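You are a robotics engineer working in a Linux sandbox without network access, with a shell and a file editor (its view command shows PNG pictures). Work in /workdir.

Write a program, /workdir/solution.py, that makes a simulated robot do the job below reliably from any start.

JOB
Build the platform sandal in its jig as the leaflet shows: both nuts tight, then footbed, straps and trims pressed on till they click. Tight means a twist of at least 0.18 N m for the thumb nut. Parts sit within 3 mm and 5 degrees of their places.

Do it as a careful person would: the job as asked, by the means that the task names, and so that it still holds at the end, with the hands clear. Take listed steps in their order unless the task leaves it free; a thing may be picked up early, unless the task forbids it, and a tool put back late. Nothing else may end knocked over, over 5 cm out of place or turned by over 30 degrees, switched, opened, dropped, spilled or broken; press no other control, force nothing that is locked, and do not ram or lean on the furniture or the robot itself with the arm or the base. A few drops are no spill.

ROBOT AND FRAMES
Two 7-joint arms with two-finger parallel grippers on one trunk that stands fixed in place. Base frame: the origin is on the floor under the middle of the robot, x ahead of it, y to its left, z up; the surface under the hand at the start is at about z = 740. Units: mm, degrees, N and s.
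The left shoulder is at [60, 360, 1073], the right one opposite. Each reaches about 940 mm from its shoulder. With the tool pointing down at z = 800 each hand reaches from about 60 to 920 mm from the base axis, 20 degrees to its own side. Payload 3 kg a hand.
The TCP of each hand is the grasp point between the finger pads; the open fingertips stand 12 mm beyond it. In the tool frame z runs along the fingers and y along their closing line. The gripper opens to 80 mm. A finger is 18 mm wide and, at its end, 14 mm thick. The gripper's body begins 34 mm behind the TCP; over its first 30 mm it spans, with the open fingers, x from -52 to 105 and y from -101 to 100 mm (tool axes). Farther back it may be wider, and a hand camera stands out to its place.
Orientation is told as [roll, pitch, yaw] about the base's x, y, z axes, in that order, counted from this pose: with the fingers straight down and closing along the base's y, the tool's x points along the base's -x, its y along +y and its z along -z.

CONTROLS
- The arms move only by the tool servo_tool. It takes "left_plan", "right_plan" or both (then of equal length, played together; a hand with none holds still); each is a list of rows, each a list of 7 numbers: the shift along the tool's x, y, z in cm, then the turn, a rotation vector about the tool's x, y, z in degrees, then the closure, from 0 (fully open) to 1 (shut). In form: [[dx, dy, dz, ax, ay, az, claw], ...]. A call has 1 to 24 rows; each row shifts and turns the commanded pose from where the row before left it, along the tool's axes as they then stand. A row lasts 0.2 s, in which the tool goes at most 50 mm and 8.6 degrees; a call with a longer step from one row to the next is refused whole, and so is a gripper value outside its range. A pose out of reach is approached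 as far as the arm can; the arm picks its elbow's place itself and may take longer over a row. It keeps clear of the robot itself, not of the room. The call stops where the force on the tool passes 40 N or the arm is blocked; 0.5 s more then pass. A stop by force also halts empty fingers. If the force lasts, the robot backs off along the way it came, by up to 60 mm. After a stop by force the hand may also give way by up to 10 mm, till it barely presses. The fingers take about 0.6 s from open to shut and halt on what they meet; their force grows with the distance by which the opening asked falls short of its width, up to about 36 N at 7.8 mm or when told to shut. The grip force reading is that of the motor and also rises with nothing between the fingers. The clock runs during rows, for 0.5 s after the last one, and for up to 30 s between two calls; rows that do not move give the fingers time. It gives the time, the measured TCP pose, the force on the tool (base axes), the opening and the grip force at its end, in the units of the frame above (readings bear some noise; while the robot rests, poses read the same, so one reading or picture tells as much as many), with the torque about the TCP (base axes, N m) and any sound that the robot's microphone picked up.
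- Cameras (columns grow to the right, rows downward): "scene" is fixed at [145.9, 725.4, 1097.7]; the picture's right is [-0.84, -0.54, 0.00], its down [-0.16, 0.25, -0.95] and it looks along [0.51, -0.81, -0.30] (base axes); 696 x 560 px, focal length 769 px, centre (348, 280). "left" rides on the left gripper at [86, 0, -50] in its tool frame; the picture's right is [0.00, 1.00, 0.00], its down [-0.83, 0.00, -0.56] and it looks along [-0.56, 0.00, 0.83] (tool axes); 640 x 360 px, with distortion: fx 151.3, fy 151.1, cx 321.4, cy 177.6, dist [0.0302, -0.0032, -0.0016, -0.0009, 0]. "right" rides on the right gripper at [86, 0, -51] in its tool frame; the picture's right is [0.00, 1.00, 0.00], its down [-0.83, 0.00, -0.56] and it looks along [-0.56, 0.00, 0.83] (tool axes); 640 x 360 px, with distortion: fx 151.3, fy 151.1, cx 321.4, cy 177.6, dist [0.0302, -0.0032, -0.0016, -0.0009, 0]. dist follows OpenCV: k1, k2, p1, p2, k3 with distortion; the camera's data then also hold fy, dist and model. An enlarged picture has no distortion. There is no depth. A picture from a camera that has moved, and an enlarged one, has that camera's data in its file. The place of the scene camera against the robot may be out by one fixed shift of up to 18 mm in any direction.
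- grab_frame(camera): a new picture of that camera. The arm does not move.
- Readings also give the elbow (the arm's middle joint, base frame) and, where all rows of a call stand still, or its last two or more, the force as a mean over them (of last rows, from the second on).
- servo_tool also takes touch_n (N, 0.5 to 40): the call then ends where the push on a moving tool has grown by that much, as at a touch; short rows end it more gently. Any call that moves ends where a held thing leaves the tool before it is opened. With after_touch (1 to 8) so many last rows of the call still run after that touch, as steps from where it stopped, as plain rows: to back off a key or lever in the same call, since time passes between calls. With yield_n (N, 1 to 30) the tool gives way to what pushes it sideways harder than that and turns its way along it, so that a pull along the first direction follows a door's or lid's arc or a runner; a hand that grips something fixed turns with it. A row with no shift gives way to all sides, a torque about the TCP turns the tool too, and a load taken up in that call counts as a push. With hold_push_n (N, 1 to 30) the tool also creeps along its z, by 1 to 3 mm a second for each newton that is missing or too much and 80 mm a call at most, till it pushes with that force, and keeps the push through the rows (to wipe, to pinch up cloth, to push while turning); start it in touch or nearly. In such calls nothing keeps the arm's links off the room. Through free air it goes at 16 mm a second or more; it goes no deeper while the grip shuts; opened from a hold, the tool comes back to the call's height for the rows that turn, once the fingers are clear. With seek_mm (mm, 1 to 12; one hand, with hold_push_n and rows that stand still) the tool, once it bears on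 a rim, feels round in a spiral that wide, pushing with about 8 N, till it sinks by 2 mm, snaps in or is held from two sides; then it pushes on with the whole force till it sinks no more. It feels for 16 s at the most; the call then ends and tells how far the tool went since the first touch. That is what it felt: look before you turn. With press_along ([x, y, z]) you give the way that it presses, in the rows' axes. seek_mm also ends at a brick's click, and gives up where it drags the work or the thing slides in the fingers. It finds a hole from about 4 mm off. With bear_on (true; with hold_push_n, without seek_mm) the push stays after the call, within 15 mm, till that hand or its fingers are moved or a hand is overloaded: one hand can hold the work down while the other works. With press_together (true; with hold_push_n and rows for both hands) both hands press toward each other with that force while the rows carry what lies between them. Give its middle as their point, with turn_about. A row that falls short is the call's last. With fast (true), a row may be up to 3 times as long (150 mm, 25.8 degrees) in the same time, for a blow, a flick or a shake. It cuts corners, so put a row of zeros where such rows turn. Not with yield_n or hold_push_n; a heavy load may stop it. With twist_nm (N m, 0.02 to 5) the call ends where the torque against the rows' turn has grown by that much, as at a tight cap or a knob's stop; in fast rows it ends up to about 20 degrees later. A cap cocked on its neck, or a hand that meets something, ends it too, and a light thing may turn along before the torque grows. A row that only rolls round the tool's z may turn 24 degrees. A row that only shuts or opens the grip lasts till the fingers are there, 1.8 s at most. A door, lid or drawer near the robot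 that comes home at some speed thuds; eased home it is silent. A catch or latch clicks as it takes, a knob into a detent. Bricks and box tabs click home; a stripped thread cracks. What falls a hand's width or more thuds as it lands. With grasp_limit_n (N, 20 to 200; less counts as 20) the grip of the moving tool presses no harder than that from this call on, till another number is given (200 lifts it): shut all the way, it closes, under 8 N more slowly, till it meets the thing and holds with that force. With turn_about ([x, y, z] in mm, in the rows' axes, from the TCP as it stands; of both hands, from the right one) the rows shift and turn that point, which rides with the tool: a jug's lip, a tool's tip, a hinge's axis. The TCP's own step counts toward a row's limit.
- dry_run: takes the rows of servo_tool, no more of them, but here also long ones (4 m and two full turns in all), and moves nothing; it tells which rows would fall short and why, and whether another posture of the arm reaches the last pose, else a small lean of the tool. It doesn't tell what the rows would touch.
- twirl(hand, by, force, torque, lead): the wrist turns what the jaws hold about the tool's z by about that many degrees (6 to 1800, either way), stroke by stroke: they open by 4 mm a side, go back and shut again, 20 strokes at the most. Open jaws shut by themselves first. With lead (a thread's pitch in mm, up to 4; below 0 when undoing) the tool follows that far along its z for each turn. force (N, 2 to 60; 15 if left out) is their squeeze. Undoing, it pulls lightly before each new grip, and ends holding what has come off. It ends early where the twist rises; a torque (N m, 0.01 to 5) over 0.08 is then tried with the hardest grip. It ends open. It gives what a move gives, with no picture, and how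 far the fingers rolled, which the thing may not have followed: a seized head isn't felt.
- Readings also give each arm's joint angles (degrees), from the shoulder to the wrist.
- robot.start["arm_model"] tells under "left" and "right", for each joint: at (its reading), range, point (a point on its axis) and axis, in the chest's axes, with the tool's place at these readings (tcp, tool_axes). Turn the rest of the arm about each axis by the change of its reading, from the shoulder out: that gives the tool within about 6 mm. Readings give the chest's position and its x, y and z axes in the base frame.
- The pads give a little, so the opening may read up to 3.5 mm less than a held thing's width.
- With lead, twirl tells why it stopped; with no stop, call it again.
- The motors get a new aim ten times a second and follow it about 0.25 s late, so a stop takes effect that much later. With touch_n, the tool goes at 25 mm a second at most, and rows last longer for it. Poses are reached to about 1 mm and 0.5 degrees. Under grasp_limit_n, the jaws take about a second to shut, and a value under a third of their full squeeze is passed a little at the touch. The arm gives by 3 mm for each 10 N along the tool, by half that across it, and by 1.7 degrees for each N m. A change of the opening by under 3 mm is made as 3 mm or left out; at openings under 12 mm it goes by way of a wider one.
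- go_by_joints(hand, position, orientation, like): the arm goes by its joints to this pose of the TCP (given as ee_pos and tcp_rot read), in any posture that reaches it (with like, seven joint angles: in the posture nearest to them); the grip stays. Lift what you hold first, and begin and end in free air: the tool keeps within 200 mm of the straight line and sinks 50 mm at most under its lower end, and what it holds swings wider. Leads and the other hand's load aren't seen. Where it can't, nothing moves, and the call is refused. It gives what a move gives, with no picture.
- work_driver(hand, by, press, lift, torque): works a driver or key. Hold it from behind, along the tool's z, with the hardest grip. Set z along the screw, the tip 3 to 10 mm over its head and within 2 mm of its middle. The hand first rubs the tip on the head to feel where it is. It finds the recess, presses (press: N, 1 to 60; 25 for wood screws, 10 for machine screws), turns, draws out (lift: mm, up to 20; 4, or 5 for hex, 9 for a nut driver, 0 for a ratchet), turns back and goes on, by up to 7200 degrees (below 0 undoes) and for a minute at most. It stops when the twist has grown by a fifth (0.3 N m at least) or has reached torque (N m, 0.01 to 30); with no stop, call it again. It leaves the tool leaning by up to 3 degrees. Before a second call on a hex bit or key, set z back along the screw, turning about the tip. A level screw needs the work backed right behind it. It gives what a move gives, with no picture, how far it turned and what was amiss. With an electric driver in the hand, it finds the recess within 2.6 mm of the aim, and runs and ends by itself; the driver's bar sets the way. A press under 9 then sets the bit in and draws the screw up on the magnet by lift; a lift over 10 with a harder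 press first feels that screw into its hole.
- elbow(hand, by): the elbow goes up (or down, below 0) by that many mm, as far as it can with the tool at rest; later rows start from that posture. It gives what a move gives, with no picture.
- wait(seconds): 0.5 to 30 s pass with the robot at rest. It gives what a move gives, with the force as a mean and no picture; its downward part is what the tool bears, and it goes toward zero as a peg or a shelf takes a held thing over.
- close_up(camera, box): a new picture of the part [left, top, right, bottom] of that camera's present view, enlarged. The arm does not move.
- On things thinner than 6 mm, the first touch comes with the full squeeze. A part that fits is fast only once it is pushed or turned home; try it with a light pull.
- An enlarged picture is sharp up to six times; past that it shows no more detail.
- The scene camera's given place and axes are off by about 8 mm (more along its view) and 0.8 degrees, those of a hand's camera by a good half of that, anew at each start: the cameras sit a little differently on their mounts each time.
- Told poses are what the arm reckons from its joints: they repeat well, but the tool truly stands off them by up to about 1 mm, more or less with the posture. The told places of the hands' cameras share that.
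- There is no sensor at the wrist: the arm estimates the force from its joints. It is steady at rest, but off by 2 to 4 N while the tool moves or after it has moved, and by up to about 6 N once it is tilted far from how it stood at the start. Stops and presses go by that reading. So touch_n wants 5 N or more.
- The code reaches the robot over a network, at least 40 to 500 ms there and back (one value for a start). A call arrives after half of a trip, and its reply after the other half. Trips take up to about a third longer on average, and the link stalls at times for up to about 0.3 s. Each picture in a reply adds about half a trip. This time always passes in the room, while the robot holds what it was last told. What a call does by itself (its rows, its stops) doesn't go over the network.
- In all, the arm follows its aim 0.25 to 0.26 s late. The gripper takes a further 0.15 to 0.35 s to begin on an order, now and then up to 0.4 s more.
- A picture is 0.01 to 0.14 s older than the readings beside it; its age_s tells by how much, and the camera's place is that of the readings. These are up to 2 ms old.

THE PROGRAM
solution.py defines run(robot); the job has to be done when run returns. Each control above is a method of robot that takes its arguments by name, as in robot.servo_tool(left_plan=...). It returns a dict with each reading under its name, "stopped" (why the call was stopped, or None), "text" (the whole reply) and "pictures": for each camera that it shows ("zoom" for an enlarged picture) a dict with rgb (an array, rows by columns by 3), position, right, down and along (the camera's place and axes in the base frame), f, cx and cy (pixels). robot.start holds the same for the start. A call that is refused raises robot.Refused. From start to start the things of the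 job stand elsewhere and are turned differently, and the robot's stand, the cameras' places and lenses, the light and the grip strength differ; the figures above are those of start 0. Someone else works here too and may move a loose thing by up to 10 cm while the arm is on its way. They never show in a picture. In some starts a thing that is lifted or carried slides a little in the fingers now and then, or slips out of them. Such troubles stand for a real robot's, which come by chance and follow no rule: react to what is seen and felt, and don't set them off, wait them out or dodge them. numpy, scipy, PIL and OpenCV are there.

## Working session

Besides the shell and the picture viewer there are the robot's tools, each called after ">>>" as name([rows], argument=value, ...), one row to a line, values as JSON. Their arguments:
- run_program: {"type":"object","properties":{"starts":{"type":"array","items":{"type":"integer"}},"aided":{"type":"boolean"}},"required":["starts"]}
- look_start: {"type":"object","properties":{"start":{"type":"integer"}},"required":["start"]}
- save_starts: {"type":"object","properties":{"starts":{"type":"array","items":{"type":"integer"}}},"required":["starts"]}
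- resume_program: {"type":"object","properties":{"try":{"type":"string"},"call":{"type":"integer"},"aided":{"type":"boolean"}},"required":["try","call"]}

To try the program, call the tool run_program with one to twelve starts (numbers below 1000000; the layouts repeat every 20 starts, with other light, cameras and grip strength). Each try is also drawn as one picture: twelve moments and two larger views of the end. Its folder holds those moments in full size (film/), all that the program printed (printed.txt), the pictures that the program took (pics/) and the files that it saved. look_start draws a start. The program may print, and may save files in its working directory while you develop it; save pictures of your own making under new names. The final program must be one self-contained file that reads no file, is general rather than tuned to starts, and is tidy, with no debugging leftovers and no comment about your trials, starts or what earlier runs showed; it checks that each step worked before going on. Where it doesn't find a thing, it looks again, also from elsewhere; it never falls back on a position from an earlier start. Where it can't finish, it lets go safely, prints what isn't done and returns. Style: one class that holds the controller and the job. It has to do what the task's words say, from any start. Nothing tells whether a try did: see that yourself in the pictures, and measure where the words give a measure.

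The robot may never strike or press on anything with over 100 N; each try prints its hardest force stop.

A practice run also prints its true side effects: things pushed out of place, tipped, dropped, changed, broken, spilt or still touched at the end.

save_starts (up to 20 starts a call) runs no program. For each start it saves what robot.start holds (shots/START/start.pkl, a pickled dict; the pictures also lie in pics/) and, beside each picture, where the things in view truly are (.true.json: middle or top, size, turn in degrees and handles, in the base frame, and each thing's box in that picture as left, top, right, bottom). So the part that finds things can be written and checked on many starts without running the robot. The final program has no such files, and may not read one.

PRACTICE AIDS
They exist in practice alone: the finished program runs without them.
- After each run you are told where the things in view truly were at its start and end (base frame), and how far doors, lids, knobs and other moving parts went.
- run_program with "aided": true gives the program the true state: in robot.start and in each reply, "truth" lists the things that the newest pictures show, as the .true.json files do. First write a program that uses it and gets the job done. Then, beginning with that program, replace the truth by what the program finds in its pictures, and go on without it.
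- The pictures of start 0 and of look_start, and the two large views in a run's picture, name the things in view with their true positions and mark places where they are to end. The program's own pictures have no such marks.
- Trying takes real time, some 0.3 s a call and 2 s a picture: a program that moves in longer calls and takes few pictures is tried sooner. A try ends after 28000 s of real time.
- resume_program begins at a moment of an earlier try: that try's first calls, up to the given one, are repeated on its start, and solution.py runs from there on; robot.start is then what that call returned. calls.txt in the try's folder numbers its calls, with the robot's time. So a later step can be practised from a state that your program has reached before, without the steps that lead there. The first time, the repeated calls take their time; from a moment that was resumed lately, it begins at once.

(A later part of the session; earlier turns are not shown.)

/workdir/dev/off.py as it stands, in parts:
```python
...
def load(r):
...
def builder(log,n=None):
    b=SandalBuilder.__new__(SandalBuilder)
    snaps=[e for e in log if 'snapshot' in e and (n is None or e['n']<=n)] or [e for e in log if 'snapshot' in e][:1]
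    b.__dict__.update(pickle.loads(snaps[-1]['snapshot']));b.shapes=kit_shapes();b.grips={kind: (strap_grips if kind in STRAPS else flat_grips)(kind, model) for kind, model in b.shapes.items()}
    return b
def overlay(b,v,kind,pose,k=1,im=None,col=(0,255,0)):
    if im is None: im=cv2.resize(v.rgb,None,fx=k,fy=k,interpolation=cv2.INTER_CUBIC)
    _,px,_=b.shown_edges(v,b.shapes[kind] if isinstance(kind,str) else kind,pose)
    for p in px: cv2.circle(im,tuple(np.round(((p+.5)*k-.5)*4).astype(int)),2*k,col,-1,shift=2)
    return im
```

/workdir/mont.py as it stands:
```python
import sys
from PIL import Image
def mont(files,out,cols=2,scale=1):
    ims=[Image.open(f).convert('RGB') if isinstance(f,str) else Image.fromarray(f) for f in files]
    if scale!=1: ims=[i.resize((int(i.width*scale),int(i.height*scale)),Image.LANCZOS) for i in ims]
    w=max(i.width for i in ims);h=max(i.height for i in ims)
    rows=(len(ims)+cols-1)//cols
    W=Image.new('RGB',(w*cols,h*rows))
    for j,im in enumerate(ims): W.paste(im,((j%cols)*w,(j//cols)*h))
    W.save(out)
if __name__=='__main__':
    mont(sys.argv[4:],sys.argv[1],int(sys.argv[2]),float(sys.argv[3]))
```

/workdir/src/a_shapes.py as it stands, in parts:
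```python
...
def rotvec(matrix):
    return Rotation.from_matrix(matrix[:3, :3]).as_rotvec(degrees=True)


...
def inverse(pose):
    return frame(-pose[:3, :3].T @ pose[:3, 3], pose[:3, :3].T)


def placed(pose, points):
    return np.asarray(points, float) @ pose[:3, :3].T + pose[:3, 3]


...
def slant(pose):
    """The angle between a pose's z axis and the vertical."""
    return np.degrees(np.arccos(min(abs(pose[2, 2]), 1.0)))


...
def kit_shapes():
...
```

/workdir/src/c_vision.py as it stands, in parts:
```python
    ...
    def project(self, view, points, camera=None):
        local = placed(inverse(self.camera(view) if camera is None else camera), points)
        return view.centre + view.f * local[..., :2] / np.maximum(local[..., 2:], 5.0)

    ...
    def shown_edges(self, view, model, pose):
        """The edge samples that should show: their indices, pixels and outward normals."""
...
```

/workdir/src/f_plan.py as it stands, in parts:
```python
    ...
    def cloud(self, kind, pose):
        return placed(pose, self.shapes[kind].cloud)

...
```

```bash
cd /workdir; for s in 20 23 35; do echo == $s; awk '/STEP 9/{f=1} f' runs/021_start$s/notes.txt | grep -v "inspect" | awk '/STEP 10 daisy AGAIN/{exit} {print}' | tail -n 22 | cut -c1-170; done
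```

```text
== 20
362 t841   feel 10 False [-0.2 -0.7 -0.1] [0.4, -0.7, 1.5] None
362 t841 take instep strap left w 54.90333706689559 [565. 136. 805.  -0.   0. -30.] cost 2.5
365 t844   load q0.71 [ 0.5  0.3 -1.2] [ 0.3 -0.   0.1] gap 54.6
367 t847   sight footbed q0.86 [-0.8  0.4 -0.8] [-0.  -0.   0.1]
369 t848   load q0.68 [-0.5  0.1  0. ] [-0.1 -0.7 -0. ] gap 54.6
371 t851   feel 6 True [ 0.2 -0.8  3.3] [0.8, -0.5, 2.3] None
371 t851    lower True [ 0.2 -0.8  1.3] the force on the tool changed by as much as was asked; the c
372 t853    press 12 -0.2999999999999545 [0.7, -0.5, 12.0] None
373 t855    ! servo_tool snap 
373 t855    press 20 -1.5 [-0.6, 1.6, 19.9] snap
379 t860   sight footbed q0.66 [-0.8  0.3 -1.9] [-0.5  0.   0.2]
380 t860   sight instep strap q0.63 [-0.4 -0.7 -0.4] [0.1 0.  0.1]
380 t860 STEP 10 daisy 
387 t875   feel 10 False [ 0.4 -1.5 -0. ] [-0.9, -0.4, -0.3] None
387 t875 take daisy right w 37.64192464409748 [691. -52. 765.  -0.  -0. 180.] cost 2.8
390 t878   load q0.64 [ 0.1  0.2 -1. ] [-1.7 -0.2  0.2] gap 36.7
393 t884   sight toe strap q0.58 [1.6 0.6 0.2] [ 0.2 -0.8  0.2]
395 t886   load q0.64 [-0.  -0.1  0. ] [-1.1  0.5 -0.1] gap 36.7
397 t888   feel 6 True [ 0.2 -0.1  7.3] [-0.3, 0.4, 1.3] None
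398 t891    nudge [0.3 0.  5.2] None
399 t905    lower False [-7.9 -7.8  4.4] 
400 t906 TROUBLE ['carry_out', 'carry_out', 'lower', 'move'] Trouble('the right arm did not get through (out of reach)')
== 23
388 t876   load q0.65 [-0.  0.  0.] [-0.   0.3  0. ] gap 36.7
390 t879   feel 6 True [0.2 0.  6.8] [-0.9, -1.9, 2.3] None
391 t881    nudge [0.4 0.1 4.7] None
392 t898    lower False [-4.3 -1.8  2.5] 
395 t900   sight toe strap q0.46 [-1.1 -0.6 -0.1] [ 0.9 -1.1 -1. ]
397 t901   load q0.69 [ 0.   0.  -0.1] [-0.1 -0.3 -0.1] gap 36.7
399 t903   feel 6 True [0.4 0.7 9.1] [1.5, 1.2, 2.2] None
400 t905    nudge [0.9 0.4 7. ] None
401 t922    lower False [2.7 2.2 6.5] 
404 t924   sight toe strap q0.41 [-2.  -0.6  0.1] [ 0.7  0.2 -1. ]
406 t925   load q0.66 [-0.2 -0.   0. ] [-0.1  1.   0.1] gap 36.7
408 t928   feel 6 True [ 0.3 -0.2  8.8] [0.7, -0.4, 2.4] None
409 t930    nudge [ 1.1 -0.4  6.7] None
410 t947    lower True [ 2.1 -1.1  2.2] 
411 t949    press 12 -0.10000000000002274 [0.4, 0.3, 11.6] None
412 t951    ! servo_tool snap 
412 t951    press 20 -1.0 [-2.0, -1.9, 20.1] snap
418 t956   sight footbed q0.40 [-0.9 -1.3  1.9] [-0.4 -0.6 -1.5]
419 t956   sight daisy q0.72 [-4.  -2.2  2. ] [ 0.4 -0.9 -2. ]
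422 t959   sight footbed q0.60 [ 1.1 -1.7  1. ] [ 0.  -0.7 -3.1]
423 t959   sight daisy q0.69 [-4.  -2.5  1.9] [ 0.3 -0.5 -1.8]
423 t959 TROUBLE ['attempt', 'carry_out', 'carry_out', 'finish'] Trouble('the daisy does not sit as it should')
== 35
441 t877 take instep strap left w 54.90333706689559 [ 603.  135.  766.   -1.  -45. -182.] cost 5.2
444 t880   load q0.69 [ 1.1 -0.2 -0.7] [-0.3 -0.9  0. ] gap 55.1
446 t886   sight footbed q0.75 [-0.4  0.6 -0.8] [0.  0.  0.1]
448 t887   load q0.69 [ 0.6  0.  -0.6] [-0.  -1.3  0.1] gap 55.1
450 t890   feel 6 True [ 0.4  0.4 13.2] [0.1, -1.3, 2.0] None
451 t892    nudge [ 0.3  0.2 11.1] None
452 t896    lower True [ 0.8 -0.8  3.7] it sank and bears again, or is held from two sides; the comm
453 t898    press 12 -0.3000000000000682 [-2.4, -0.6, 11.4] None
454 t900    ! servo_tool snap 
454 t900    press 20 -1.0 [-7.7, 3.1, 19.7] snap
460 t906   sight footbed q0.64 [ 0.   0.5 -1.8] [-0.5  0.3  0.2]
461 t906   sight instep strap q0.62 [ 0.2 -0.3 -0.2] [-0.  -0.2 -0.4]
461 t906 STEP 10 daisy 
468 t919   feel 10 False [ 0.6 -0.9 -0.5] [1.8, -0.4, -0.5] None
468 t919 take daisy right w 37.64192464409748 [744. -71. 765.  -0.  -0. 161.] cost 3.6
471 t922   load q0.70 [-0.6 -0.5 -0.9] [-0.5 -0.1 -0.1] gap 36.9
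473 t928   sight toe strap q0.60 [ 0.8 -0.2  0.1] [-0.1 -0.6  0.5]
475 t929   load q0.61 [-0.  -0.  -0.1] [-0.4  1.1 -0. ] gap 36.9
477 t931   feel 6 True [-0.4  0.   7.5] [1.2, -0.1, -0.5] None
478 t933    nudge [0.6 0.3 5.4] None
479 t947    lower False [-7.9 -7.9  4.7] 
480 t948 TROUBLE ['carry_out', 'carry_out', 'lower', 'move'] Trouble('the right arm did not get through (out of reach)')
```

```bash
cd /workdir && for s in 21 24 25 26 28 30 31; do echo == $s; awk '/STEP 10/{f=1} f' runs/021_start$s/notes.txt | grep -E "take|sight (toe|ins|dai|but)|nudge|lower|load|snap$" | grep -v '!' | cut -d' ' -f3- | sed 's/the force on the tool.*//; s/it sank.*/SANK/; s/  */ /g' | cut -c1-80 | tr '\n' '|' | sed 's/| *take/\ntake/g'; echo; done
```

```text
== 21
take daisy right w 37.64192464409748 [691. -52. 764. -0. -0. 180.] cost 2.8| load q0.69 [ 0.8 0. -0.4] [-0.2 0. 0.1] gap 36.5| sight toe strap q0.59 [1.2 0.7 0.5] [ 0.1 -0.4 0.4]| load q0.64 [-0. -0.1 0.1] [0.1 0.5 0.1] gap 36.5| nudge [-0.2 0.4 4.4] None| lower True [-1.9 -0.2 0.9] | press 12 -1.1000000000000227 [-3.8, 1.4, 11.7] snap| sight daisy q0.75 [-0.3 1.1 0.6] [-0. 0.2 -0. ]
take button right w 22.0 [ 654. -295. 763. 0. 0. 44.] cost 3.4| load q0.83 [ 0.3 -0. -0.5] [ 0.1 -1.2 -0. ] gap 20.9| sight instep strap q0.64 [0.7 1.1 0.2] [-0.1 -0.7 -0. ]| load q0.80 [ 0.5 -0. -0.4] [ 0. -1.3 -0. ] gap 20.9| feel 6 True [ 0.4 -0.3 2.7] [2.6, 0.7, -0.8] snap| lower True [ 0.4 -0.3 0.7] | sight button q0.87 [-0.2 0.2 0.7] [-0.1 -0. -0.5]|
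== 24
take daisy right w 37.64192464409748 [ 567. -346. 766. -0. -0. 45.] cost 2.6| load q0.73 [0.8 0. 0.4] [-0. -0.1 0.2] gap 36.6| sight toe strap q0.60 [-0.6 -0.3 0.2] [ 0. -0.4 0.4]| load q0.67 [-0.2 0. -0. ] [-0.1 0.7 -0.2] gap 36.6| nudge [1.6 0.5 4.7] None| lower True [-0.8 -0.9 0.9] | press 20 -1.1000000000000227 [-1.2, -0.3, 18.2] snap| sight daisy q0.72 [-1.6 -0.7 0.2] [ 0. 0.3 -0.1]
take button left w 22.0 [ 412. -241. 754. -0. -0. -90.] cost 3.6| load q0.71 [ 0.5 0.3 -0.1] [-0.2 -1.6 0. ] gap 20.8| sight instep strap q0.63 [ 0.1 -1.4 0.1] [-0.1 0.6 0. ]| load q0.82 [ 0.2 0.1 -0.1] [-0.1 -1.1 -0. ] gap 20.8| feel 6 True [-0. -0.1 2.5] [1.0, 0.1, 0.2] snap| lower True [-0. -0.1 0.5] | sight button q0.84 [0.4 0.1 0.1] [ 0. 0. -0.2]|
== 25
take daisy right w 37.64192464409748 [ 740. -153. 765. -0. 0. 180.] cost 3.6| load q0.71 [ 0.6 -0.1 -0.6] [-0.4 0. 0.1] gap 36.6| sight toe strap q0.54 [1.4 0.5 0.1] [-0. -0.5 0.1]| load q0.64 [-0.3 -0. 0.1] [-0.6 0.8 -0.1] gap 36.6| nudge [1.3 0. 5.1] None| lower True [-1.2 0.2 1.3] | press 20 -0.8999999999999773 [-7.7, -4.6, 19.7] snap| sight daisy q0.75 [0.6 0.8 0.3] [ 0.1 -0.2 -0.2]
take button right w 22.0 [ 740. -209. 763. -0. -0. 165.] cost 3.6| load q0.78 [ 0.6 0. -1.1] [ 0. -3.1 -0. ] gap 20.4| sight instep strap q0.63 [0.3 1.2 0.1] [ 0.2 -0.3 0.3]| load q0.91 [-0. -0. 0.] [-0.1 -0.3 0. ] gap 20.4| feel 6 True [ 0.1 -0.6 2.9] [0.0, -1.3, -1.9] snap| lower True [ 0.1 -0.6 0.9] | sight button q0.84 [-0.1 -0.1 0.5] [-0.1 0. -0.5]|
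== 26
take daisy right w 37.64192464409748 [ 691. -102. 765. -0. 0. 180.] cost 2.8| load q0.62 [ 0.9 0.5 -1.4] [ 1.1 -0.3 -0.1] gap 36.6| sight toe strap q0.61 [0.8 0.5 0.4] [-0. -0.7 -0.1]| load q0.54 [ 0.4 0.1 -0.3] [ 0.2 1.2 -0.1] gap 36.6| nudge [0. 0.1 5.9] None| lower True [-3.4 0.2 1.8] | press 20 -1.3000000000000682 [6.1, -3.7, 20.0] snap| sight daisy q0.75 [-1.1 0.4 0.7] [ 0.1 -0.3 -0.4]
take button right w 22.0 [ 690. -157. 763. -0. -0. 165.] cost 3.6| load q0.72 [ 1.1 0. -1. ] [ 0.1 -4.3 0. ] gap 20.5| sight instep strap q0.64 [-0.4 0.2 -0. ] [ 0. -0.4 -0.1]| load q0.90 [-0.1 0.1 0.3] [-0. 0.4 0. ] gap 20.5| feel 6 True [ 0.3 -0.2 3.1] [0.6, -1.7, 1.7] snap| lower True [ 0.3 -0.2 1.1] | sight button q0.84 [-0.2 0. 0.9] [-0.1 0.1 -0.6]|
== 28
take daisy right w 37.64192464409748 [ 754. -246. 765. 0. 0. 89.] cost 2.6| load q0.68 [ 0.2 -0.3 -0.8] [-0.3 0.2 -0. ] gap 36.6| sight toe strap q0.58 [ 2.1 -0.2 0.3] [-0.5 -0.7 0.2]| load q0.65 [ 0.3 0. -0.4] [-0. 0.7 0.1] gap 36.6| nudge [0.4 1. 5.8] None| lower True [-4.1 -0.7 2.3] | press 20 -1.7000000000000455 [6.1, -0.7, 20.8] snap| sight daisy q0.71 [-0.3 0.5 0.5] [ 0. -0.2 0.7]
take button left w 22.0 [666. 185. 763. 0. 0. -77.] cost 3.6| load q0.79 [ 0.5 -0.2 -0.4] [ 0.2 -1.8 -0. ] gap 20.7| sight instep strap q0.60 [-0.3 -0.9 -0.2] [-0. -0.1 -0.2]| load q0.88 [ 0. -0. 0.] [ 0.1 -0.8 0. ] gap 20.7| feel 6 True [-0.1 -0.1 2.9] [-1.1, 0.5, -0.9] snap| lower True [-0.1 -0.1 0.9] | sight button q0.75 [0. 0.2 0.5] [ 0.1 -0.1 -0. ]|
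== 30
take daisy left w 37.64192464409748 [655. 183. 767. -0. -0. -60.] cost 2.6| load q0.69 [ 1.6 -0.1 -0.7] [0.1 0.2 0.1] gap 36.6| sight toe strap q0.57 [1.6 0. 0.3] [-0.1 -0.3 0.3]| load q0.61 [ 0.5 -0. -0.4] [0. 0.2 0.1] gap 36.6| nudge [0.3 0.3 6.1] None| lower True [-2.1 -0.3 2.4] | press 20 -1.1000000000000227 [-7.0, 2.8, 19.1] snap| sight daisy q0.71 [-1.1 -0.6 1.8] [0.1 0.1 0.6]
take button right w 22.0 [691. -59. 764. -0. -0. 165.] cost 3.5| load q0.72 [ 0.2 0.4 -1.3] [-0.3 -3.3 0. ] gap 20.5| sight instep strap q0.69 [-0.2 1.1 -0.1] [ 0.2 -0.4 -0.1]| load q0.88 [0.1 0.3 0.1] [-0.1 -0.2 -0. ] gap 20.5| nudge [0.2 0.7 4.7] None| lower True [-0.6 -0.8 0.6] SANK| sight button q0.85 [-1. 0.9 0.4] [ 0. 0. -0.2]|
== 31
take daisy right w 37.64192464409748 [ 741. -151. 766. -0. 0. 180.] cost 2.9| load q0.68 [ 0.8 -0. -1. ] [-0.7 -0.2 -0.2] gap 36.6| sight toe strap q0.64 [0.6 0.3 0.2] [-0.4 -0.5 0.4]| load q0.61 [-0.1 -0. 0.1] [-0.4 0.9 -0.1] gap 36.6| nudge [ 0.6 -0.5 5.1] None| lower True [-3.5 0.3 1.6] | press 20 -1.6000000000000227 [2.3, -2.1, 20.0] snap| sight daisy q0.75 [-1.2 0.8 0.7] [ 0. -0.1 0.1]
take button right w 22.0 [ 740. -208. 764. -0. -0. 165.] cost 3.6| load q0.66 [ 0.9 0. -1.4] [-0.1 -3.7 -0. ] gap 20.5| sight instep strap q0.64 [0.1 1.3 0.2] [ 0.1 -0.3 -0.2]| load q0.93 [ 0.3 0. -0.1] [-0. -0.7 0. ] gap 20.5| feel 6 True [ 0. -0.4 2.8] [-1.1, 0.5, 1.7] snap| lower True [ 0. -0.4 0.8] | sight button q0.83 [-0.2 -0.1 0.5] [-0.1 0.1 -0.7]|
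```

```bash
cd /workdir/dev && cat > /tmp/a.py <<'E'
from off import *
ims=[]
for run,ns in (('021_start20',(393,395)),('021_start35',(473,475))):
    log,V=load(run);b=builder(log,ns[0])
    for v in V:
        if v.n in ns:
            f=[e for e in log if 'fit' in e and e['views']==[v.n]][-1]
            im=overlay(b,v,f['fit'],f['pose'],2)
            c=b.project(v,placed(f['pose'],b.shapes[f['fit']].middle))*2
            x,y=int(np.clip(c[0]-320,0,640)),int(np.clip(c[1]-260,0,200))
            ims.append(im[y:y+520,x:x+640])
cv2.imwrite('/tmp/m.png',np.vstack([np.hstack(ims[i:i+2]) for i in (0,2)])[...,::-1])
E
python - < /tmp/a.py
```

```text
(no output)
```

View /tmp/m.png

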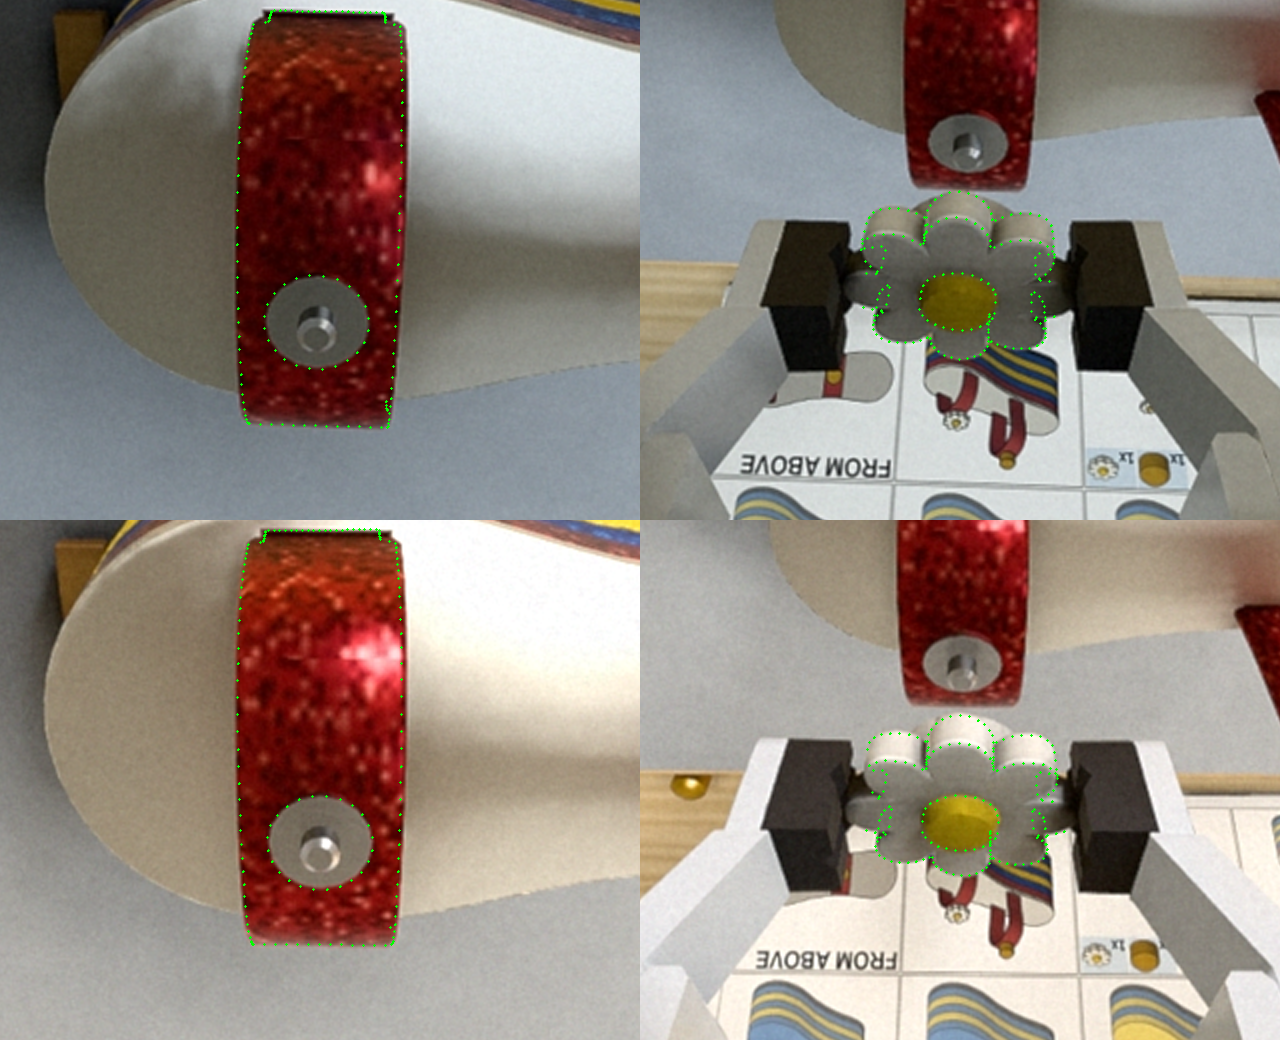

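```bash
cd /workdir && for s in 20 21 23 24 25 26 28 30 31 35; do echo == $s; awk '/STEP 5/{f=1} /STEP 7/{f=0} f' runs/021_start$s/notes.txt | grep -E "lower|twirl|twists|TROUBLE|feel 6" | cut -d' ' -f2- | sed 's/the force on the tool.*//; s/it sank.*/SANK/; s/the twist at the wrist rose to the torque asked for/T/; s/  */ /g; s/\] \[.*//; s/twirl//; s/feel 6 True/F/; s/lower True/L/' | cut -c1-130 | awk '/ F /{printf "\n"} {printf "%s|",$0}' | sed -E 's/\[[0-9. ]+ -?[ 0-9.]+ (8[0-9.]+) ?\]/\1/g'; echo; done
```

```text
== 20

t292 F [-1.2 -0.4 9.9|t308 L [-2.1 -0.9 6.9] SANK|t374  835.5|t438  833.7|t473  T 832.9|t477 twists [0.0, 0.29, 0.21]|
t505 F [-0.1 -0.2 11. |t509 L [-1. 1.1 9.2] SANK|t575  835.1|t639  832.3|t675  T 831.3|t680 twists [0.0, 0.23, 0.14, 0.37, 0.02]|
== 21
t318 TROUBLE ['carry_out', 'fetch', 'take', 'take'] Trouble('the fingers missed the nut')|
t391 F [ 0.6 -0. 10.5|t399 L [-0.5 -0.8 8.5] SANK|t463  833.4|t526  830.|t572  T 830.3|t576 twists [0.0, 0.3, 0.24]|
t601 F [ 0.1 -0.7 13.3|t613 L [2.8 2. 9.3] SANK|t677  835.3|t740  833.3|t776  T 832.8|t779 twists [0.0, 0.45]|
== 23

t327 F [-0.1 0.6 12.8|t344 lower False [0.3 0.9 7.5] |
t350 F [ 0.2 -0. 11.6|t356 L [ 0.3 -0.5 9.5] SANK|t421  834.3|t484  832.4|t510  T 832.|t516 twists [0.0, 0.43]|
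t537 F [-1.2 0.7 10.6|t543 L [-2.9 0.3 8.4] SANK|t607  834.1|t671  832.5|t707  T 831.6|t710 twists [0.0, 0.32, 0.46]|
== 24

t402 F [-0.1 0.5 12.8|t409 L 8.2 SANK|t474  834.|t535  832.|t570  T 831.8|t579 twists [0.0, -0.06, -0.29, -0.36, -0.06, 0.23, 0.4]|
t604 F [ 0.2 0.2 13.2|t611 L [-1.5 0.3 8.8] SANK|t676  835.1|t738  832.5|t771  T 831.5|t776 twists [0.0, -0.05, 0.29, 0.43]|
== 25

t278 F [-0.2 -1.2 10.1|t287 L [-2. -2.3 8.5] SANK|t351  835.9|t414  834.5|t448  T 834.4|t456 twists [0.0, 0.12, -0.07, -0.01, 0.04, 0.34, 0.38, 0.46]|
t481 F [-0.8 -0.2 10.8|t498 lower False [-2.1 1.4 8.3] |
t503 F [-0. 0.2 12.8|t520 lower False [-0.1 0.5 7.4] |
t526 F [-0.1 -0.2 10.8|t532 L [-1.4 -0.3 8.6] SANK|t598  834.1|t663  832.4|t689  T 832.5|t697 twists [0.0, 0.24, 0.38, 0.48]|
== 26

t395 F [-0.5 -0.2 12.8|t403 L [-1.9 0.8 8.1] SANK|t467  835.|t530  830.9|t567  T 830.1|t577 twists [0.0, 0.09, 0.09, -0.07, -0.15, -0.12, 0.17, 0.44]|
t606 F [-0.9 1. 11.2|t613 L [-1.8 0.2 8.8] SANK|t677  835.2|t740  831.5|t776  T 830.3|t782 twists [0.0, -0.05, 0.42]|
== 28

t991 F [ 0.6 -0.4 9.9|t998 L [ 1.1 -1.6 7.8] SANK|t1062  832.9|t1127  829.8|t1175  T 829.7|t1181 twists [0.0, 0.22, 0.17, 0.44]|
t1220 F [-0.7 -0.1 11.1|t1228 L [-5.1 2. 10.1] SANK|t1294  836.7|t1357  833.8|t1384  T 833.7|t1395 twists [0.0, 0.15, -0.14, -0.15, -0.05, 0.41]|
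== 30

t431 F [-0.4 0.5 12.5|t440 L [-4.5 0.6 9. ] SANK|t505  837.2|t568  835.3|t605  T 835.7|t624 twists [0.0, 0.03, 0.14, -0.07, -0.14, -0.28, -0.08, 0.21, 0.21, 0.16, 0.05, 0.27, 0.14, 0.19, 0.22, 0.21, 0.14, 0.18, 0.06, |t664  T 836.1|t669 twists [0.0, 0.45]|t673 TROUBLE ['attempt', 'carry_out', 'carry_out', 'fetch'] Trouble('no nut was found')|
t747 F [ 0.1 -0.5 12.6|t756 L [-4.5 0.2 8.5] SANK|t816  840.6|t884  839.4|t950  838.9|t1015  837.9|t1080  837.8|t1148  838.3|t1151  the jaws are shut, and hold nothing 840.3|t1151 TROUBLE ['attempt', 'carry_out', 'carry_out', 'screw_down'] Trouble('the nut came off its stud')|t1190  T 834.4|t1198 twists [0.0, 0.09, 0.12, -0.02, 0.15, 0.33, 0.3]|
== 31

t319 F [-0.5 -0.2 10. |t332 L [1.5 1.7 7.6] SANK|t397  834.|t461  832.6|t487  T 832.|t494 twists [0.0, 0.47]|
t516 F [-0.6 -0.2 11. |t522 L [-1.1 -0.1 8.8] SANK|t588  834.5|t652  831.7|t688  T 830.9|t698 twists [0.0, 0.26, 0.08, 0.18, -0.08, -0.13, -0.08, -0.03, 0.29, 0.45]|
== 35

t362 F [-0.3 -0.2 10. |t368 L [-1.5 -1. 8.2] SANK|t432  836.|t494  832.8|t529  T 831.7|t532 twists [0.0, 0.22, 0.42]|
t554 F [-0.6 0. 10.6|t560 L [-2. -0.6 8.6] SANK|t623  835.8|t684  832.9|t720  T 831.9|t729 twists [0.0, 0.27, 0.16, -0.06, 0.01, -0.02, -0.07, 0.23, 0.41]|
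```

```bash
cd /workdir && for s in 20 21 23 24 25 26 28 30 31 35; do echo -n "$s: "; awk '/STEP 5/{f=1} /STEP 7/{f=0} /STEP 10/{exit} !f' runs/021_start$s/notes.txt | grep -E "STEP|lower|nudge|snap$" | grep -v '!' | cut -d' ' -f3- | sed 's/the force on the tool.*//; s/it sank.*/SANK/; s/  */ /g; s/STEP \([0-9]*\).*/#\1/; s/lower True//; s/press \([0-9]*\).*/p\1/;s/None//' | tr -d '\n'; echo; done
```

```text
20: #0  [-0.3 0. 58.8] #1  [ 0.2 0.5 45.9]   [ 0.3 -0.3 46. ] #2  [-0. 0. 34.2] #3  [-0.1 -0.1 22. ] #4  [-0.3 -0.4 9.6] #7  [ 0.2 -0.1 0.9]  p20#8  [ 0.5 -0.3 4.3]  p12#9  [ 0.2 -0.8 1.3]  p20
21: #0  [ 0.2 0.1 57.8] #1  [-0.1 0.2 -0.3] SANK#2  [-0.2 2.3 -0.1] SANK#3  [ 0. -0.5 21.5] #4  [ 0.3 0.4 10. ] #7  [ 0.8 -0.2 0.9]  p20#8#8  [ 0.3 -0.8 3.9]  p20#9  [ 0.4 -0.1 2.9]  p20
23: #0  [-0.4 0.7 58.1] #1  [ 0.2 0.2 46.5] #2  [ 0.3 0.4 33.2] #3  [ 0.2 0.1 21.6] #4  [-0.4 0.2 8.9] #7  [-0.8 0.2 0.9]  p26#8  [ 0.2 -0.2 2.6]  p20#9  [-0.5 0.8 3.1]  p20
24: #0  [-0.1 -0.1 57.7] #1  [ 0.5 -0.2 46.1] #2  [-0.1 0.3 34.7] #3  [ 0.2 0.7 21.9] #4  [ 0. -0.9 10.1] #7  [0.2 0.5 1. ]  p20#8 nudge [0.1 1. 8.4]   [-0.7 1.9 2.7] SANK p30#9#9 nudge [ 0.2 0.8 10.5]   [-2.4 -0.3 3.2] SANK p30
25: #0  [-0.3 -0.1 57.2] #1  [ 0.1 0.6 45.8] #2  [-0.4 -0.4 34.5] #3  [-0.1 0.2 22. ] #4  [-0.6 -0.4 10.7] #7  [ 0.7 -0. 1.1]  p20#8  [ 0.2 -0.1 2.9]  p20#9  [-0.2 -0.5 3.5]  p20
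26: #0  [ 0.9 -0.1 58.8] #1  [-0.2 0.3 45.7] #2  [ 0. 2.3 -0.1] SANK#3  [-0.4 0.2 21. ] #4  [ 0.5 -0.2 10.6] #7TROUBLE ['carry_out', 'lower', 'travel', 'move'] Trouble('the right arm did not get through (stopped in row 7 (right hand): the held thing left the tool; the commanded pose is now the measured one)')#7  [0.2 0.4 1.6]  p26#8#8  [0.5 0.4 2.5]  p20#9  [-0. 0.1 3. ]  p20
28: #0  [-0.3 0.1 58.1] #1#1#1  [ 0. 0.5 45.8] #2  [ 0.2 0.4 33.2] #3#3#3#3  [-1.9 -1.5 0.4] SANK#4  [ 0.3 0.9 10.1] #7  [0.9 0.6 1.6]  p20#8  [ 0.6 -0.3 2.8]  p20#9  [-0.3 -0.6 3.2]  p20
30: #0  [-0.3 -0.4 58.4] #1  [ 0.2 0.3 46.6] #2  [-0.7 -1.2 -0.2] SANK#3#3#3  [-0.9 0. 23.4] #4  [ 1. 0. 10.3] #7  [0. 0.1 0.2]  p20#8#8#8  [ 0. -0.9 3.4]  p20#9  [ 0.5 -0.3 5.2]  p20
31: #0  [ 0.3 -0.2 57.9] #1  [ 0.3 -0.1 45.8] #2  [ 0.1 0.4 34.5] #3  [ 0.2 0.2 21.9] #4  [0.7 0.1 9.8] #7  [-0.5 -0.2 1.3]  p26#8  [0.5 0.3 3. ]  p20#9 nudge [ 0.3 0.2 10.7]   [ 0.1 -0.7 3.8] SANK p20
35: #0TROUBLE ['attempt', 'carry_out', 'carry_out', 'lower'] Trouble('the blue layer has slid too far in the fingers')#0  [-0. -0.3 58.4] #1  [ 0.2 0.5 46.2] #2  [ 1. 0.3 33.9] #3  [-0. 0.5 22.4] #4  [-0.3 0.5 9.1] #7  [-0.2 0.3 0.9]  p20#8  [ 0.9 -0.2 3.3]  p20#9 nudge [ 0.3 0.2 11.1]   [ 0.8 -0.8 3.7] SANK p20
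```

```bash
cd /workdir/dev && cat > bias.py <<'E'
from off import *
from collections import defaultdict
S=kit_shapes();D=defaultdict(list)
for d in sorted(sum([glob.glob(f'/workdir/runs/{r}_*') for r in sys.argv[1:]],[])):
    log=pickle.load(open(d+'/log.pkl','rb'))
    vs={e['n']:e for e in log if 'view' in e}
    for e in log:
        if 'fit' in e and len(e['views'])==1 and e['q']>0.5:
            v=vs[e['views'][0]];tag=v['tag'];T=v['view']['tool'];m=S[e['fit']].middle
            dp=placed(e['pose'],m)-placed(e['guess'],m);r=T[:3,:3].T@rotvec(e['pose']@inverse(e['guess']))
            k='load1' if 'take/check' in tag else 'load2' if 'check_load' in tag else 'seat' if 'sight_seat' in tag else 'sits' if 'sits' in tag else None
            if k and slant(T)<3: D[k,e['fit']].append(np.r_[T[:3,:3].T@dp,r,e['q']])
for k in sorted(D):
    a=np.array(D[k]);print(f'{k[0]:6}{k[1]:13}',len(a),np.round(np.median(a,0),2).tolist(),'sd',np.round(1.48*np.median(abs(a-np.median(a,0)),0)[:6],2).tolist())
E
python bias.py 021 020
```

```text
load1 blue layer    42 [-0.01, 0.11, -0.36, -0.05, -0.02, -0.01, 0.85] sd [0.63, 0.34, 0.4, 0.19, 0.28, 0.21]
load1 button        22 [0.17, 0.01, -0.26, -0.01, -1.66, -0.0, 0.72] sd [0.39, 0.14, 0.79, 0.1, 1.35, 0.01]
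load1 daisy         20 [0.76, 0.08, -0.52, 0.08, -0.02, 0.03, 0.69] sd [0.48, 0.39, 0.55, 0.48, 0.22, 0.19]
load1 footbed       13 [0.17, 0.0, -0.4, -0.15, -0.05, -0.08, 0.84] sd [0.72, 0.24, 0.38, 0.08, 0.2, 0.16]
load1 instep strap  8 [0.14, 0.04, -0.48, 0.29, 0.04, 0.05, 0.79] sd [0.58, 0.24, 0.18, 0.13, 0.3, 0.75]
load1 nut           37 [0.18, 0.1, -0.55, -0.03, -0.18, 0.04, 0.93] sd [0.66, 0.44, 0.53, 0.11, 0.37, 0.16]
load1 toe strap     4 [0.62, 0.1, -1.22, -0.36, 0.15, -0.12, 0.76] sd [0.62, 0.62, 0.42, 0.46, 0.25, 0.32]
load1 yellow layer  27 [-0.28, -0.02, -0.08, -0.01, -0.01, 0.06, 0.91] sd [0.54, 0.37, 0.67, 0.15, 0.27, 0.2]
load2 blue layer    42 [0.06, 0.04, 0.05, 0.07, -0.02, -0.0, 0.86] sd [0.1, 0.08, 0.08, 0.2, 0.09, 0.05]
load2 button        3 [0.05, -0.01, -0.05, 0.03, -1.06, -0.0, 0.82] sd [0.23, 0.04, 0.11, 0.06, 0.31, 0.0]
load2 daisy         27 [0.05, 0.02, -0.08, -0.06, 0.65, -0.02, 0.64] sd [0.21, 0.03, 0.16, 0.22, 0.65, 0.08]
load2 footbed       12 [0.04, 0.03, -0.01, 0.07, -0.04, -0.06, 0.85] sd [0.07, 0.04, 0.07, 0.23, 0.04, 0.03]
load2 instep strap  1 [-0.67, 0.11, 0.04, -0.12, -0.65, -0.02, 0.68] sd [0.0, 0.0, 0.0, 0.0, 0.0, 0.0]
load2 nut           31 [0.31, 0.03, -0.19, 0.0, 0.24, 0.03, 0.92] sd [0.26, 0.05, 0.21, 0.09, 0.33, 0.21]
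load2 toe strap     2 [0.25, 0.1, -0.21, 0.15, -0.45, 0.08, 0.77] sd [0.05, 0.02, 0.18, 0.01, 0.19, 0.08]
load2 yellow layer  30 [0.01, 0.03, 0.04, 0.06, -0.05, 0.0, 0.9] sd [0.05, 0.09, 0.07, 0.15, 0.08, 0.07]
seat  blue layer    31 [-0.08, -0.08, 0.47, -0.0, 0.01, 0.0, 0.74] sd [0.79, 0.38, 0.52, 0.01, 0.04, 0.22]
seat  footbed       3 [0.0, 0.17, 0.2, 0.0, -0.02, -0.13, 0.86] sd [0.57, 0.19, 0.86, 0.01, 0.01, 0.04]
seat  instep strap  3 [-1.16, -0.23, -0.09, 0.57, -0.0, 0.02, 0.63] sd [0.17, 0.22, 0.17, 0.14, 0.09, 0.06]
seat  toe strap     15 [-0.89, 0.49, -0.23, 0.08, -0.54, -0.17, 0.58] sd [0.58, 0.57, 0.16, 0.23, 0.18, 0.27]
sits  blue layer    62 [0.28, -0.13, 0.52, -0.02, -0.11, 0.01, 0.8] sd [0.72, 0.5, 0.52, 0.14, 0.27, 0.29]
sits  button        8 [0.02, 0.23, -0.47, -0.05, 0.06, 0.53, 0.84] sd [0.24, 0.25, 0.21, 0.06, 0.02, 0.37]
sits  daisy         11 [1.11, 0.48, -0.73, -0.04, -0.17, 0.24, 0.73] sd [1.2, 0.94, 0.57, 0.07, 0.37, 0.46]
sits  footbed       58 [0.12, -0.13, 0.77, 0.03, -0.21, 0.02, 0.66] sd [0.86, 0.61, 1.18, 0.22, 0.36, 0.26]
sits  instep strap  10 [-0.05, 0.15, -0.04, 0.02, 0.09, 0.11, 0.61] sd [0.49, 0.23, 0.35, 0.27, 0.05, 0.35]
sits  nut           25 [0.02, 0.25, -0.81, -0.01, -0.36, -0.94, 0.82] sd [0.69, 0.69, 0.63, 0.18, 0.18, 2.8]
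sits  toe strap     12 [-0.9, 0.07, -1.0, 0.05, -0.08, 0.18, 0.76] sd [0.51, 0.31, 0.48, 0.08, 0.18, 0.38]
sits  yellow layer  26 [-0.11, -0.16, -0.15, 0.01, -0.11, 0.09, 0.87] sd [0.64, 0.46, 0.38, 0.08, 0.15, 0.14]
```

```bash
cd /workdir/dev && cat > /tmp/a.py <<'E'
from off import *
ims=[]
for run in ('021_start25','021_start31'):
    log,V=load(run);b=builder(log)
    vs={v.n:v for v in V}
    fs=[e for e in log if e.get('fit')=='daisy' and len(e['views'])==1 and e['q']>0.55 and 'survey' not in vs[e['views'][0]].tag]
    seen={}
    for f in fs: seen[f['views'][0]]=f
    ks=list(seen);print(ks,[vs[k].tag[-25:] for k in ks])
    for k in (ks[1],ks[2],ks[-1]):
        f=seen[k];v=vs[k];b.lens[v.hand]=v.lens
        px=b.project(v,b.cloud('daisy',f['pose']));c=(px.min(0)+px.max(0))/2;K=340/np.ptp(px[:,0])
        M=np.array([[K,0,213-K*c[0]],[0,K,200-K*c[1]]])
        im=cv2.warpAffine(v.rgb,M,(426,400),flags=cv2.INTER_CUBIC)
        im=np.clip(im*(200/np.percentile(im,95)),0,255).astype(np.uint8)
        _,p,_=b.shown_edges(v,b.shapes['daisy'],f['pose'])
        for q in p@M[:,:2].T+M[:,2]: cv2.circle(im,tuple(np.round(q).astype(int)),1,(0,255,0),-1)
        ims.append(im)
cv2.imwrite('/tmp/m.png',np.vstack([np.hstack(ims[i:i+3]) for i in (0,3)])[...,::-1])
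E
python - < /tmp/a.py
```

```text
[389, 391, 395, 400, 413] ['reach_for/inspect/inspect', 'reach_for/inspect/inspect', 'ake/check_load/check_load', 'wer/check_load/check_load', 't/finish/sits/sight/sight']
[380, 382, 386, 391, 404] ['reach_for/inspect/inspect', 'reach_for/inspect/inspect', 'ake/check_load/check_load', 'wer/check_load/check_load', 't/finish/sits/sight/sight']
```

View /tmp/m.png

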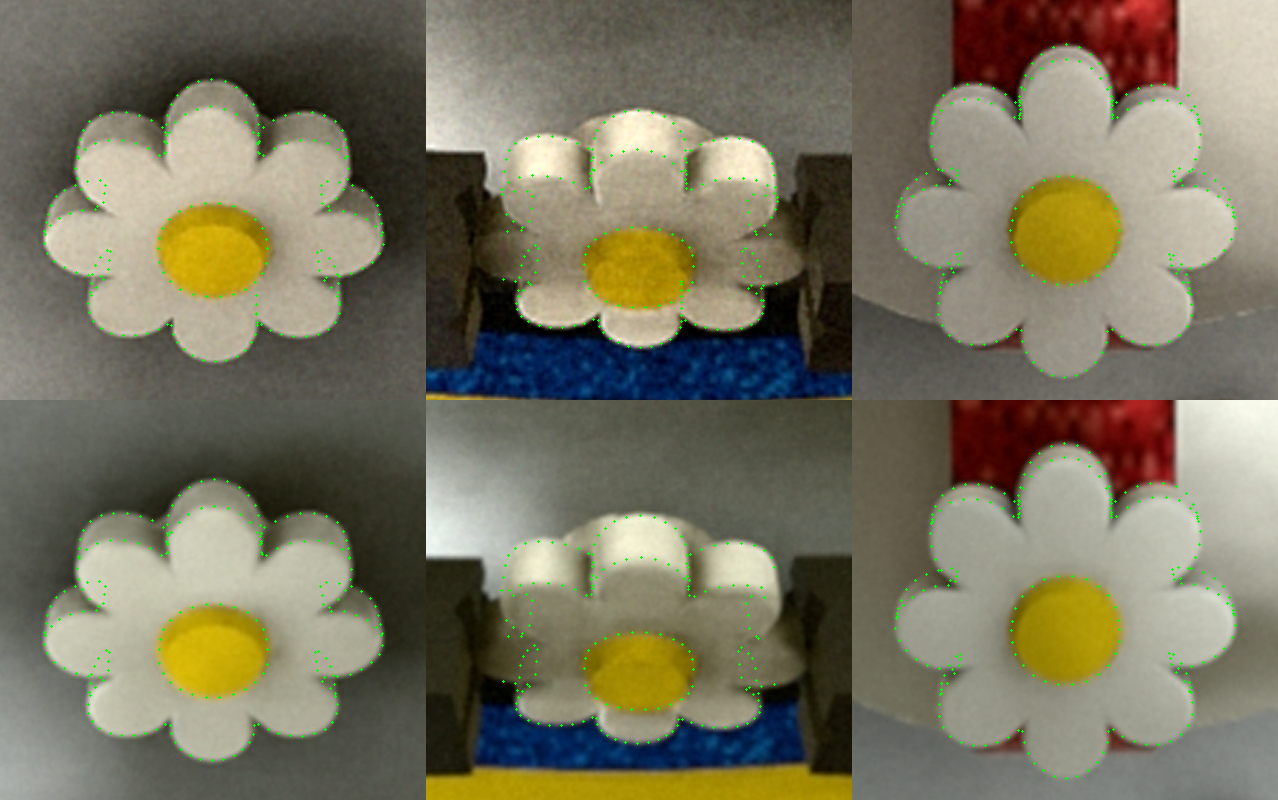

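```bash
cd /workdir/dev && cat >> off.py <<'E'
def zoom(b,v,kind,pose,pts=None,size=(426,400),fill=0.8,dots=True):
    b.lens[v.hand]=v.lens
    px=b.project(v,b.cloud(kind,pose) if pts is None else placed(pose,pts));c=(px.min(0)+px.max(0))/2;K=fill*min(size/np.ptp(px,axis=0))
    M=np.array([[K,0,size[0]/2-K*c[0]],[0,K,size[1]/2-K*c[1]]])
    im=cv2.warpAffine(v.rgb,M,size,flags=cv2.INTER_CUBIC)
    im=np.clip(im*(200/np.percentile(im,95)),0,255).astype(np.uint8)
    _,p,_=b.shown_edges(v,b.shapes[kind],pose)
    for q in p@M[:,:2].T+M[:,2] if dots else (): cv2.circle(im,tuple(np.round(q).astype(int)),1,(0,255,0),-1)
    return im
def sheet(ims,cols=3,name='/tmp/m.png'):
    ims=list(ims)+[ims[0]*0]*(-len(ims)%cols)
    cv2.imwrite(name,np.vstack([np.hstack(ims[i:i+cols]) for i in range(0,len(ims),cols)])[...,::-1])
def bestfits(log,V,kind):
    vs={v.n:v for v in V};seen={}
    for e in log:
        if e.get('fit')==kind and len(e['views'])==1 and e['q']>=seen.get(e['views'][0],e)['q']: seen[e['views'][0]]=e
    return [(vs[n],e) for n,e in seen.items()]
E
cat > /tmp/a.py <<'E'
from off import *
ims=[]
for run in ('021_start25','021_start21'):
    log,V=load(run);b=builder(log)
    L=[(v,f) for v,f in bestfits(log,V,'toe strap') if 'survey' not in v.tag]
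    ins=[x for x in L if 'inspect' in x[0].tag];sit=[x for x in L if 'sits' in x[0].tag];ld=[x for x in L if 'check_load' in x[0].tag]
    for v,f in (ins[-2],ld[-1],sit[0]):
        print(v.n,v.tag[-30:],round(f['q'],2),placed(f['pose'],b.shapes['toe strap'].middle),[t['centre'] for t in v.truth if 'toe' in t['name']])
        ims.append(zoom(b,v,'toe strap',f['pose'],fill=0.95))
sheet(ims)
E
python - < /tmp/a.py
```

```text
326 etch/reach_for/inspect/inspect 0.63 [706.2  33.8 761.8] [[706.0, 33.0, 763.0]]
336 ut/lower/check_load/check_load 0.8 [ 628.8 -240.5  876.5] [[629.0, -240.0, 876.0]]
347 ry_out/finish/sits/sight/sight 0.8 [ 628.3 -241.8  854.7] [[628.0, -241.0, 854.0]]
445 etch/reach_for/inspect/inspect 0.63 [655.3 135.  761.5] [[656.0, 135.0, 763.0]]
455 ut/lower/check_load/check_load 0.53 [ 578.6 -141.8  876.1] [[579.0, -140.0, 875.0]]
466 ry_out/finish/sits/sight/sight 0.74 [ 578.5 -140.5  853.4] [[579.0, -141.0, 854.0]]
```

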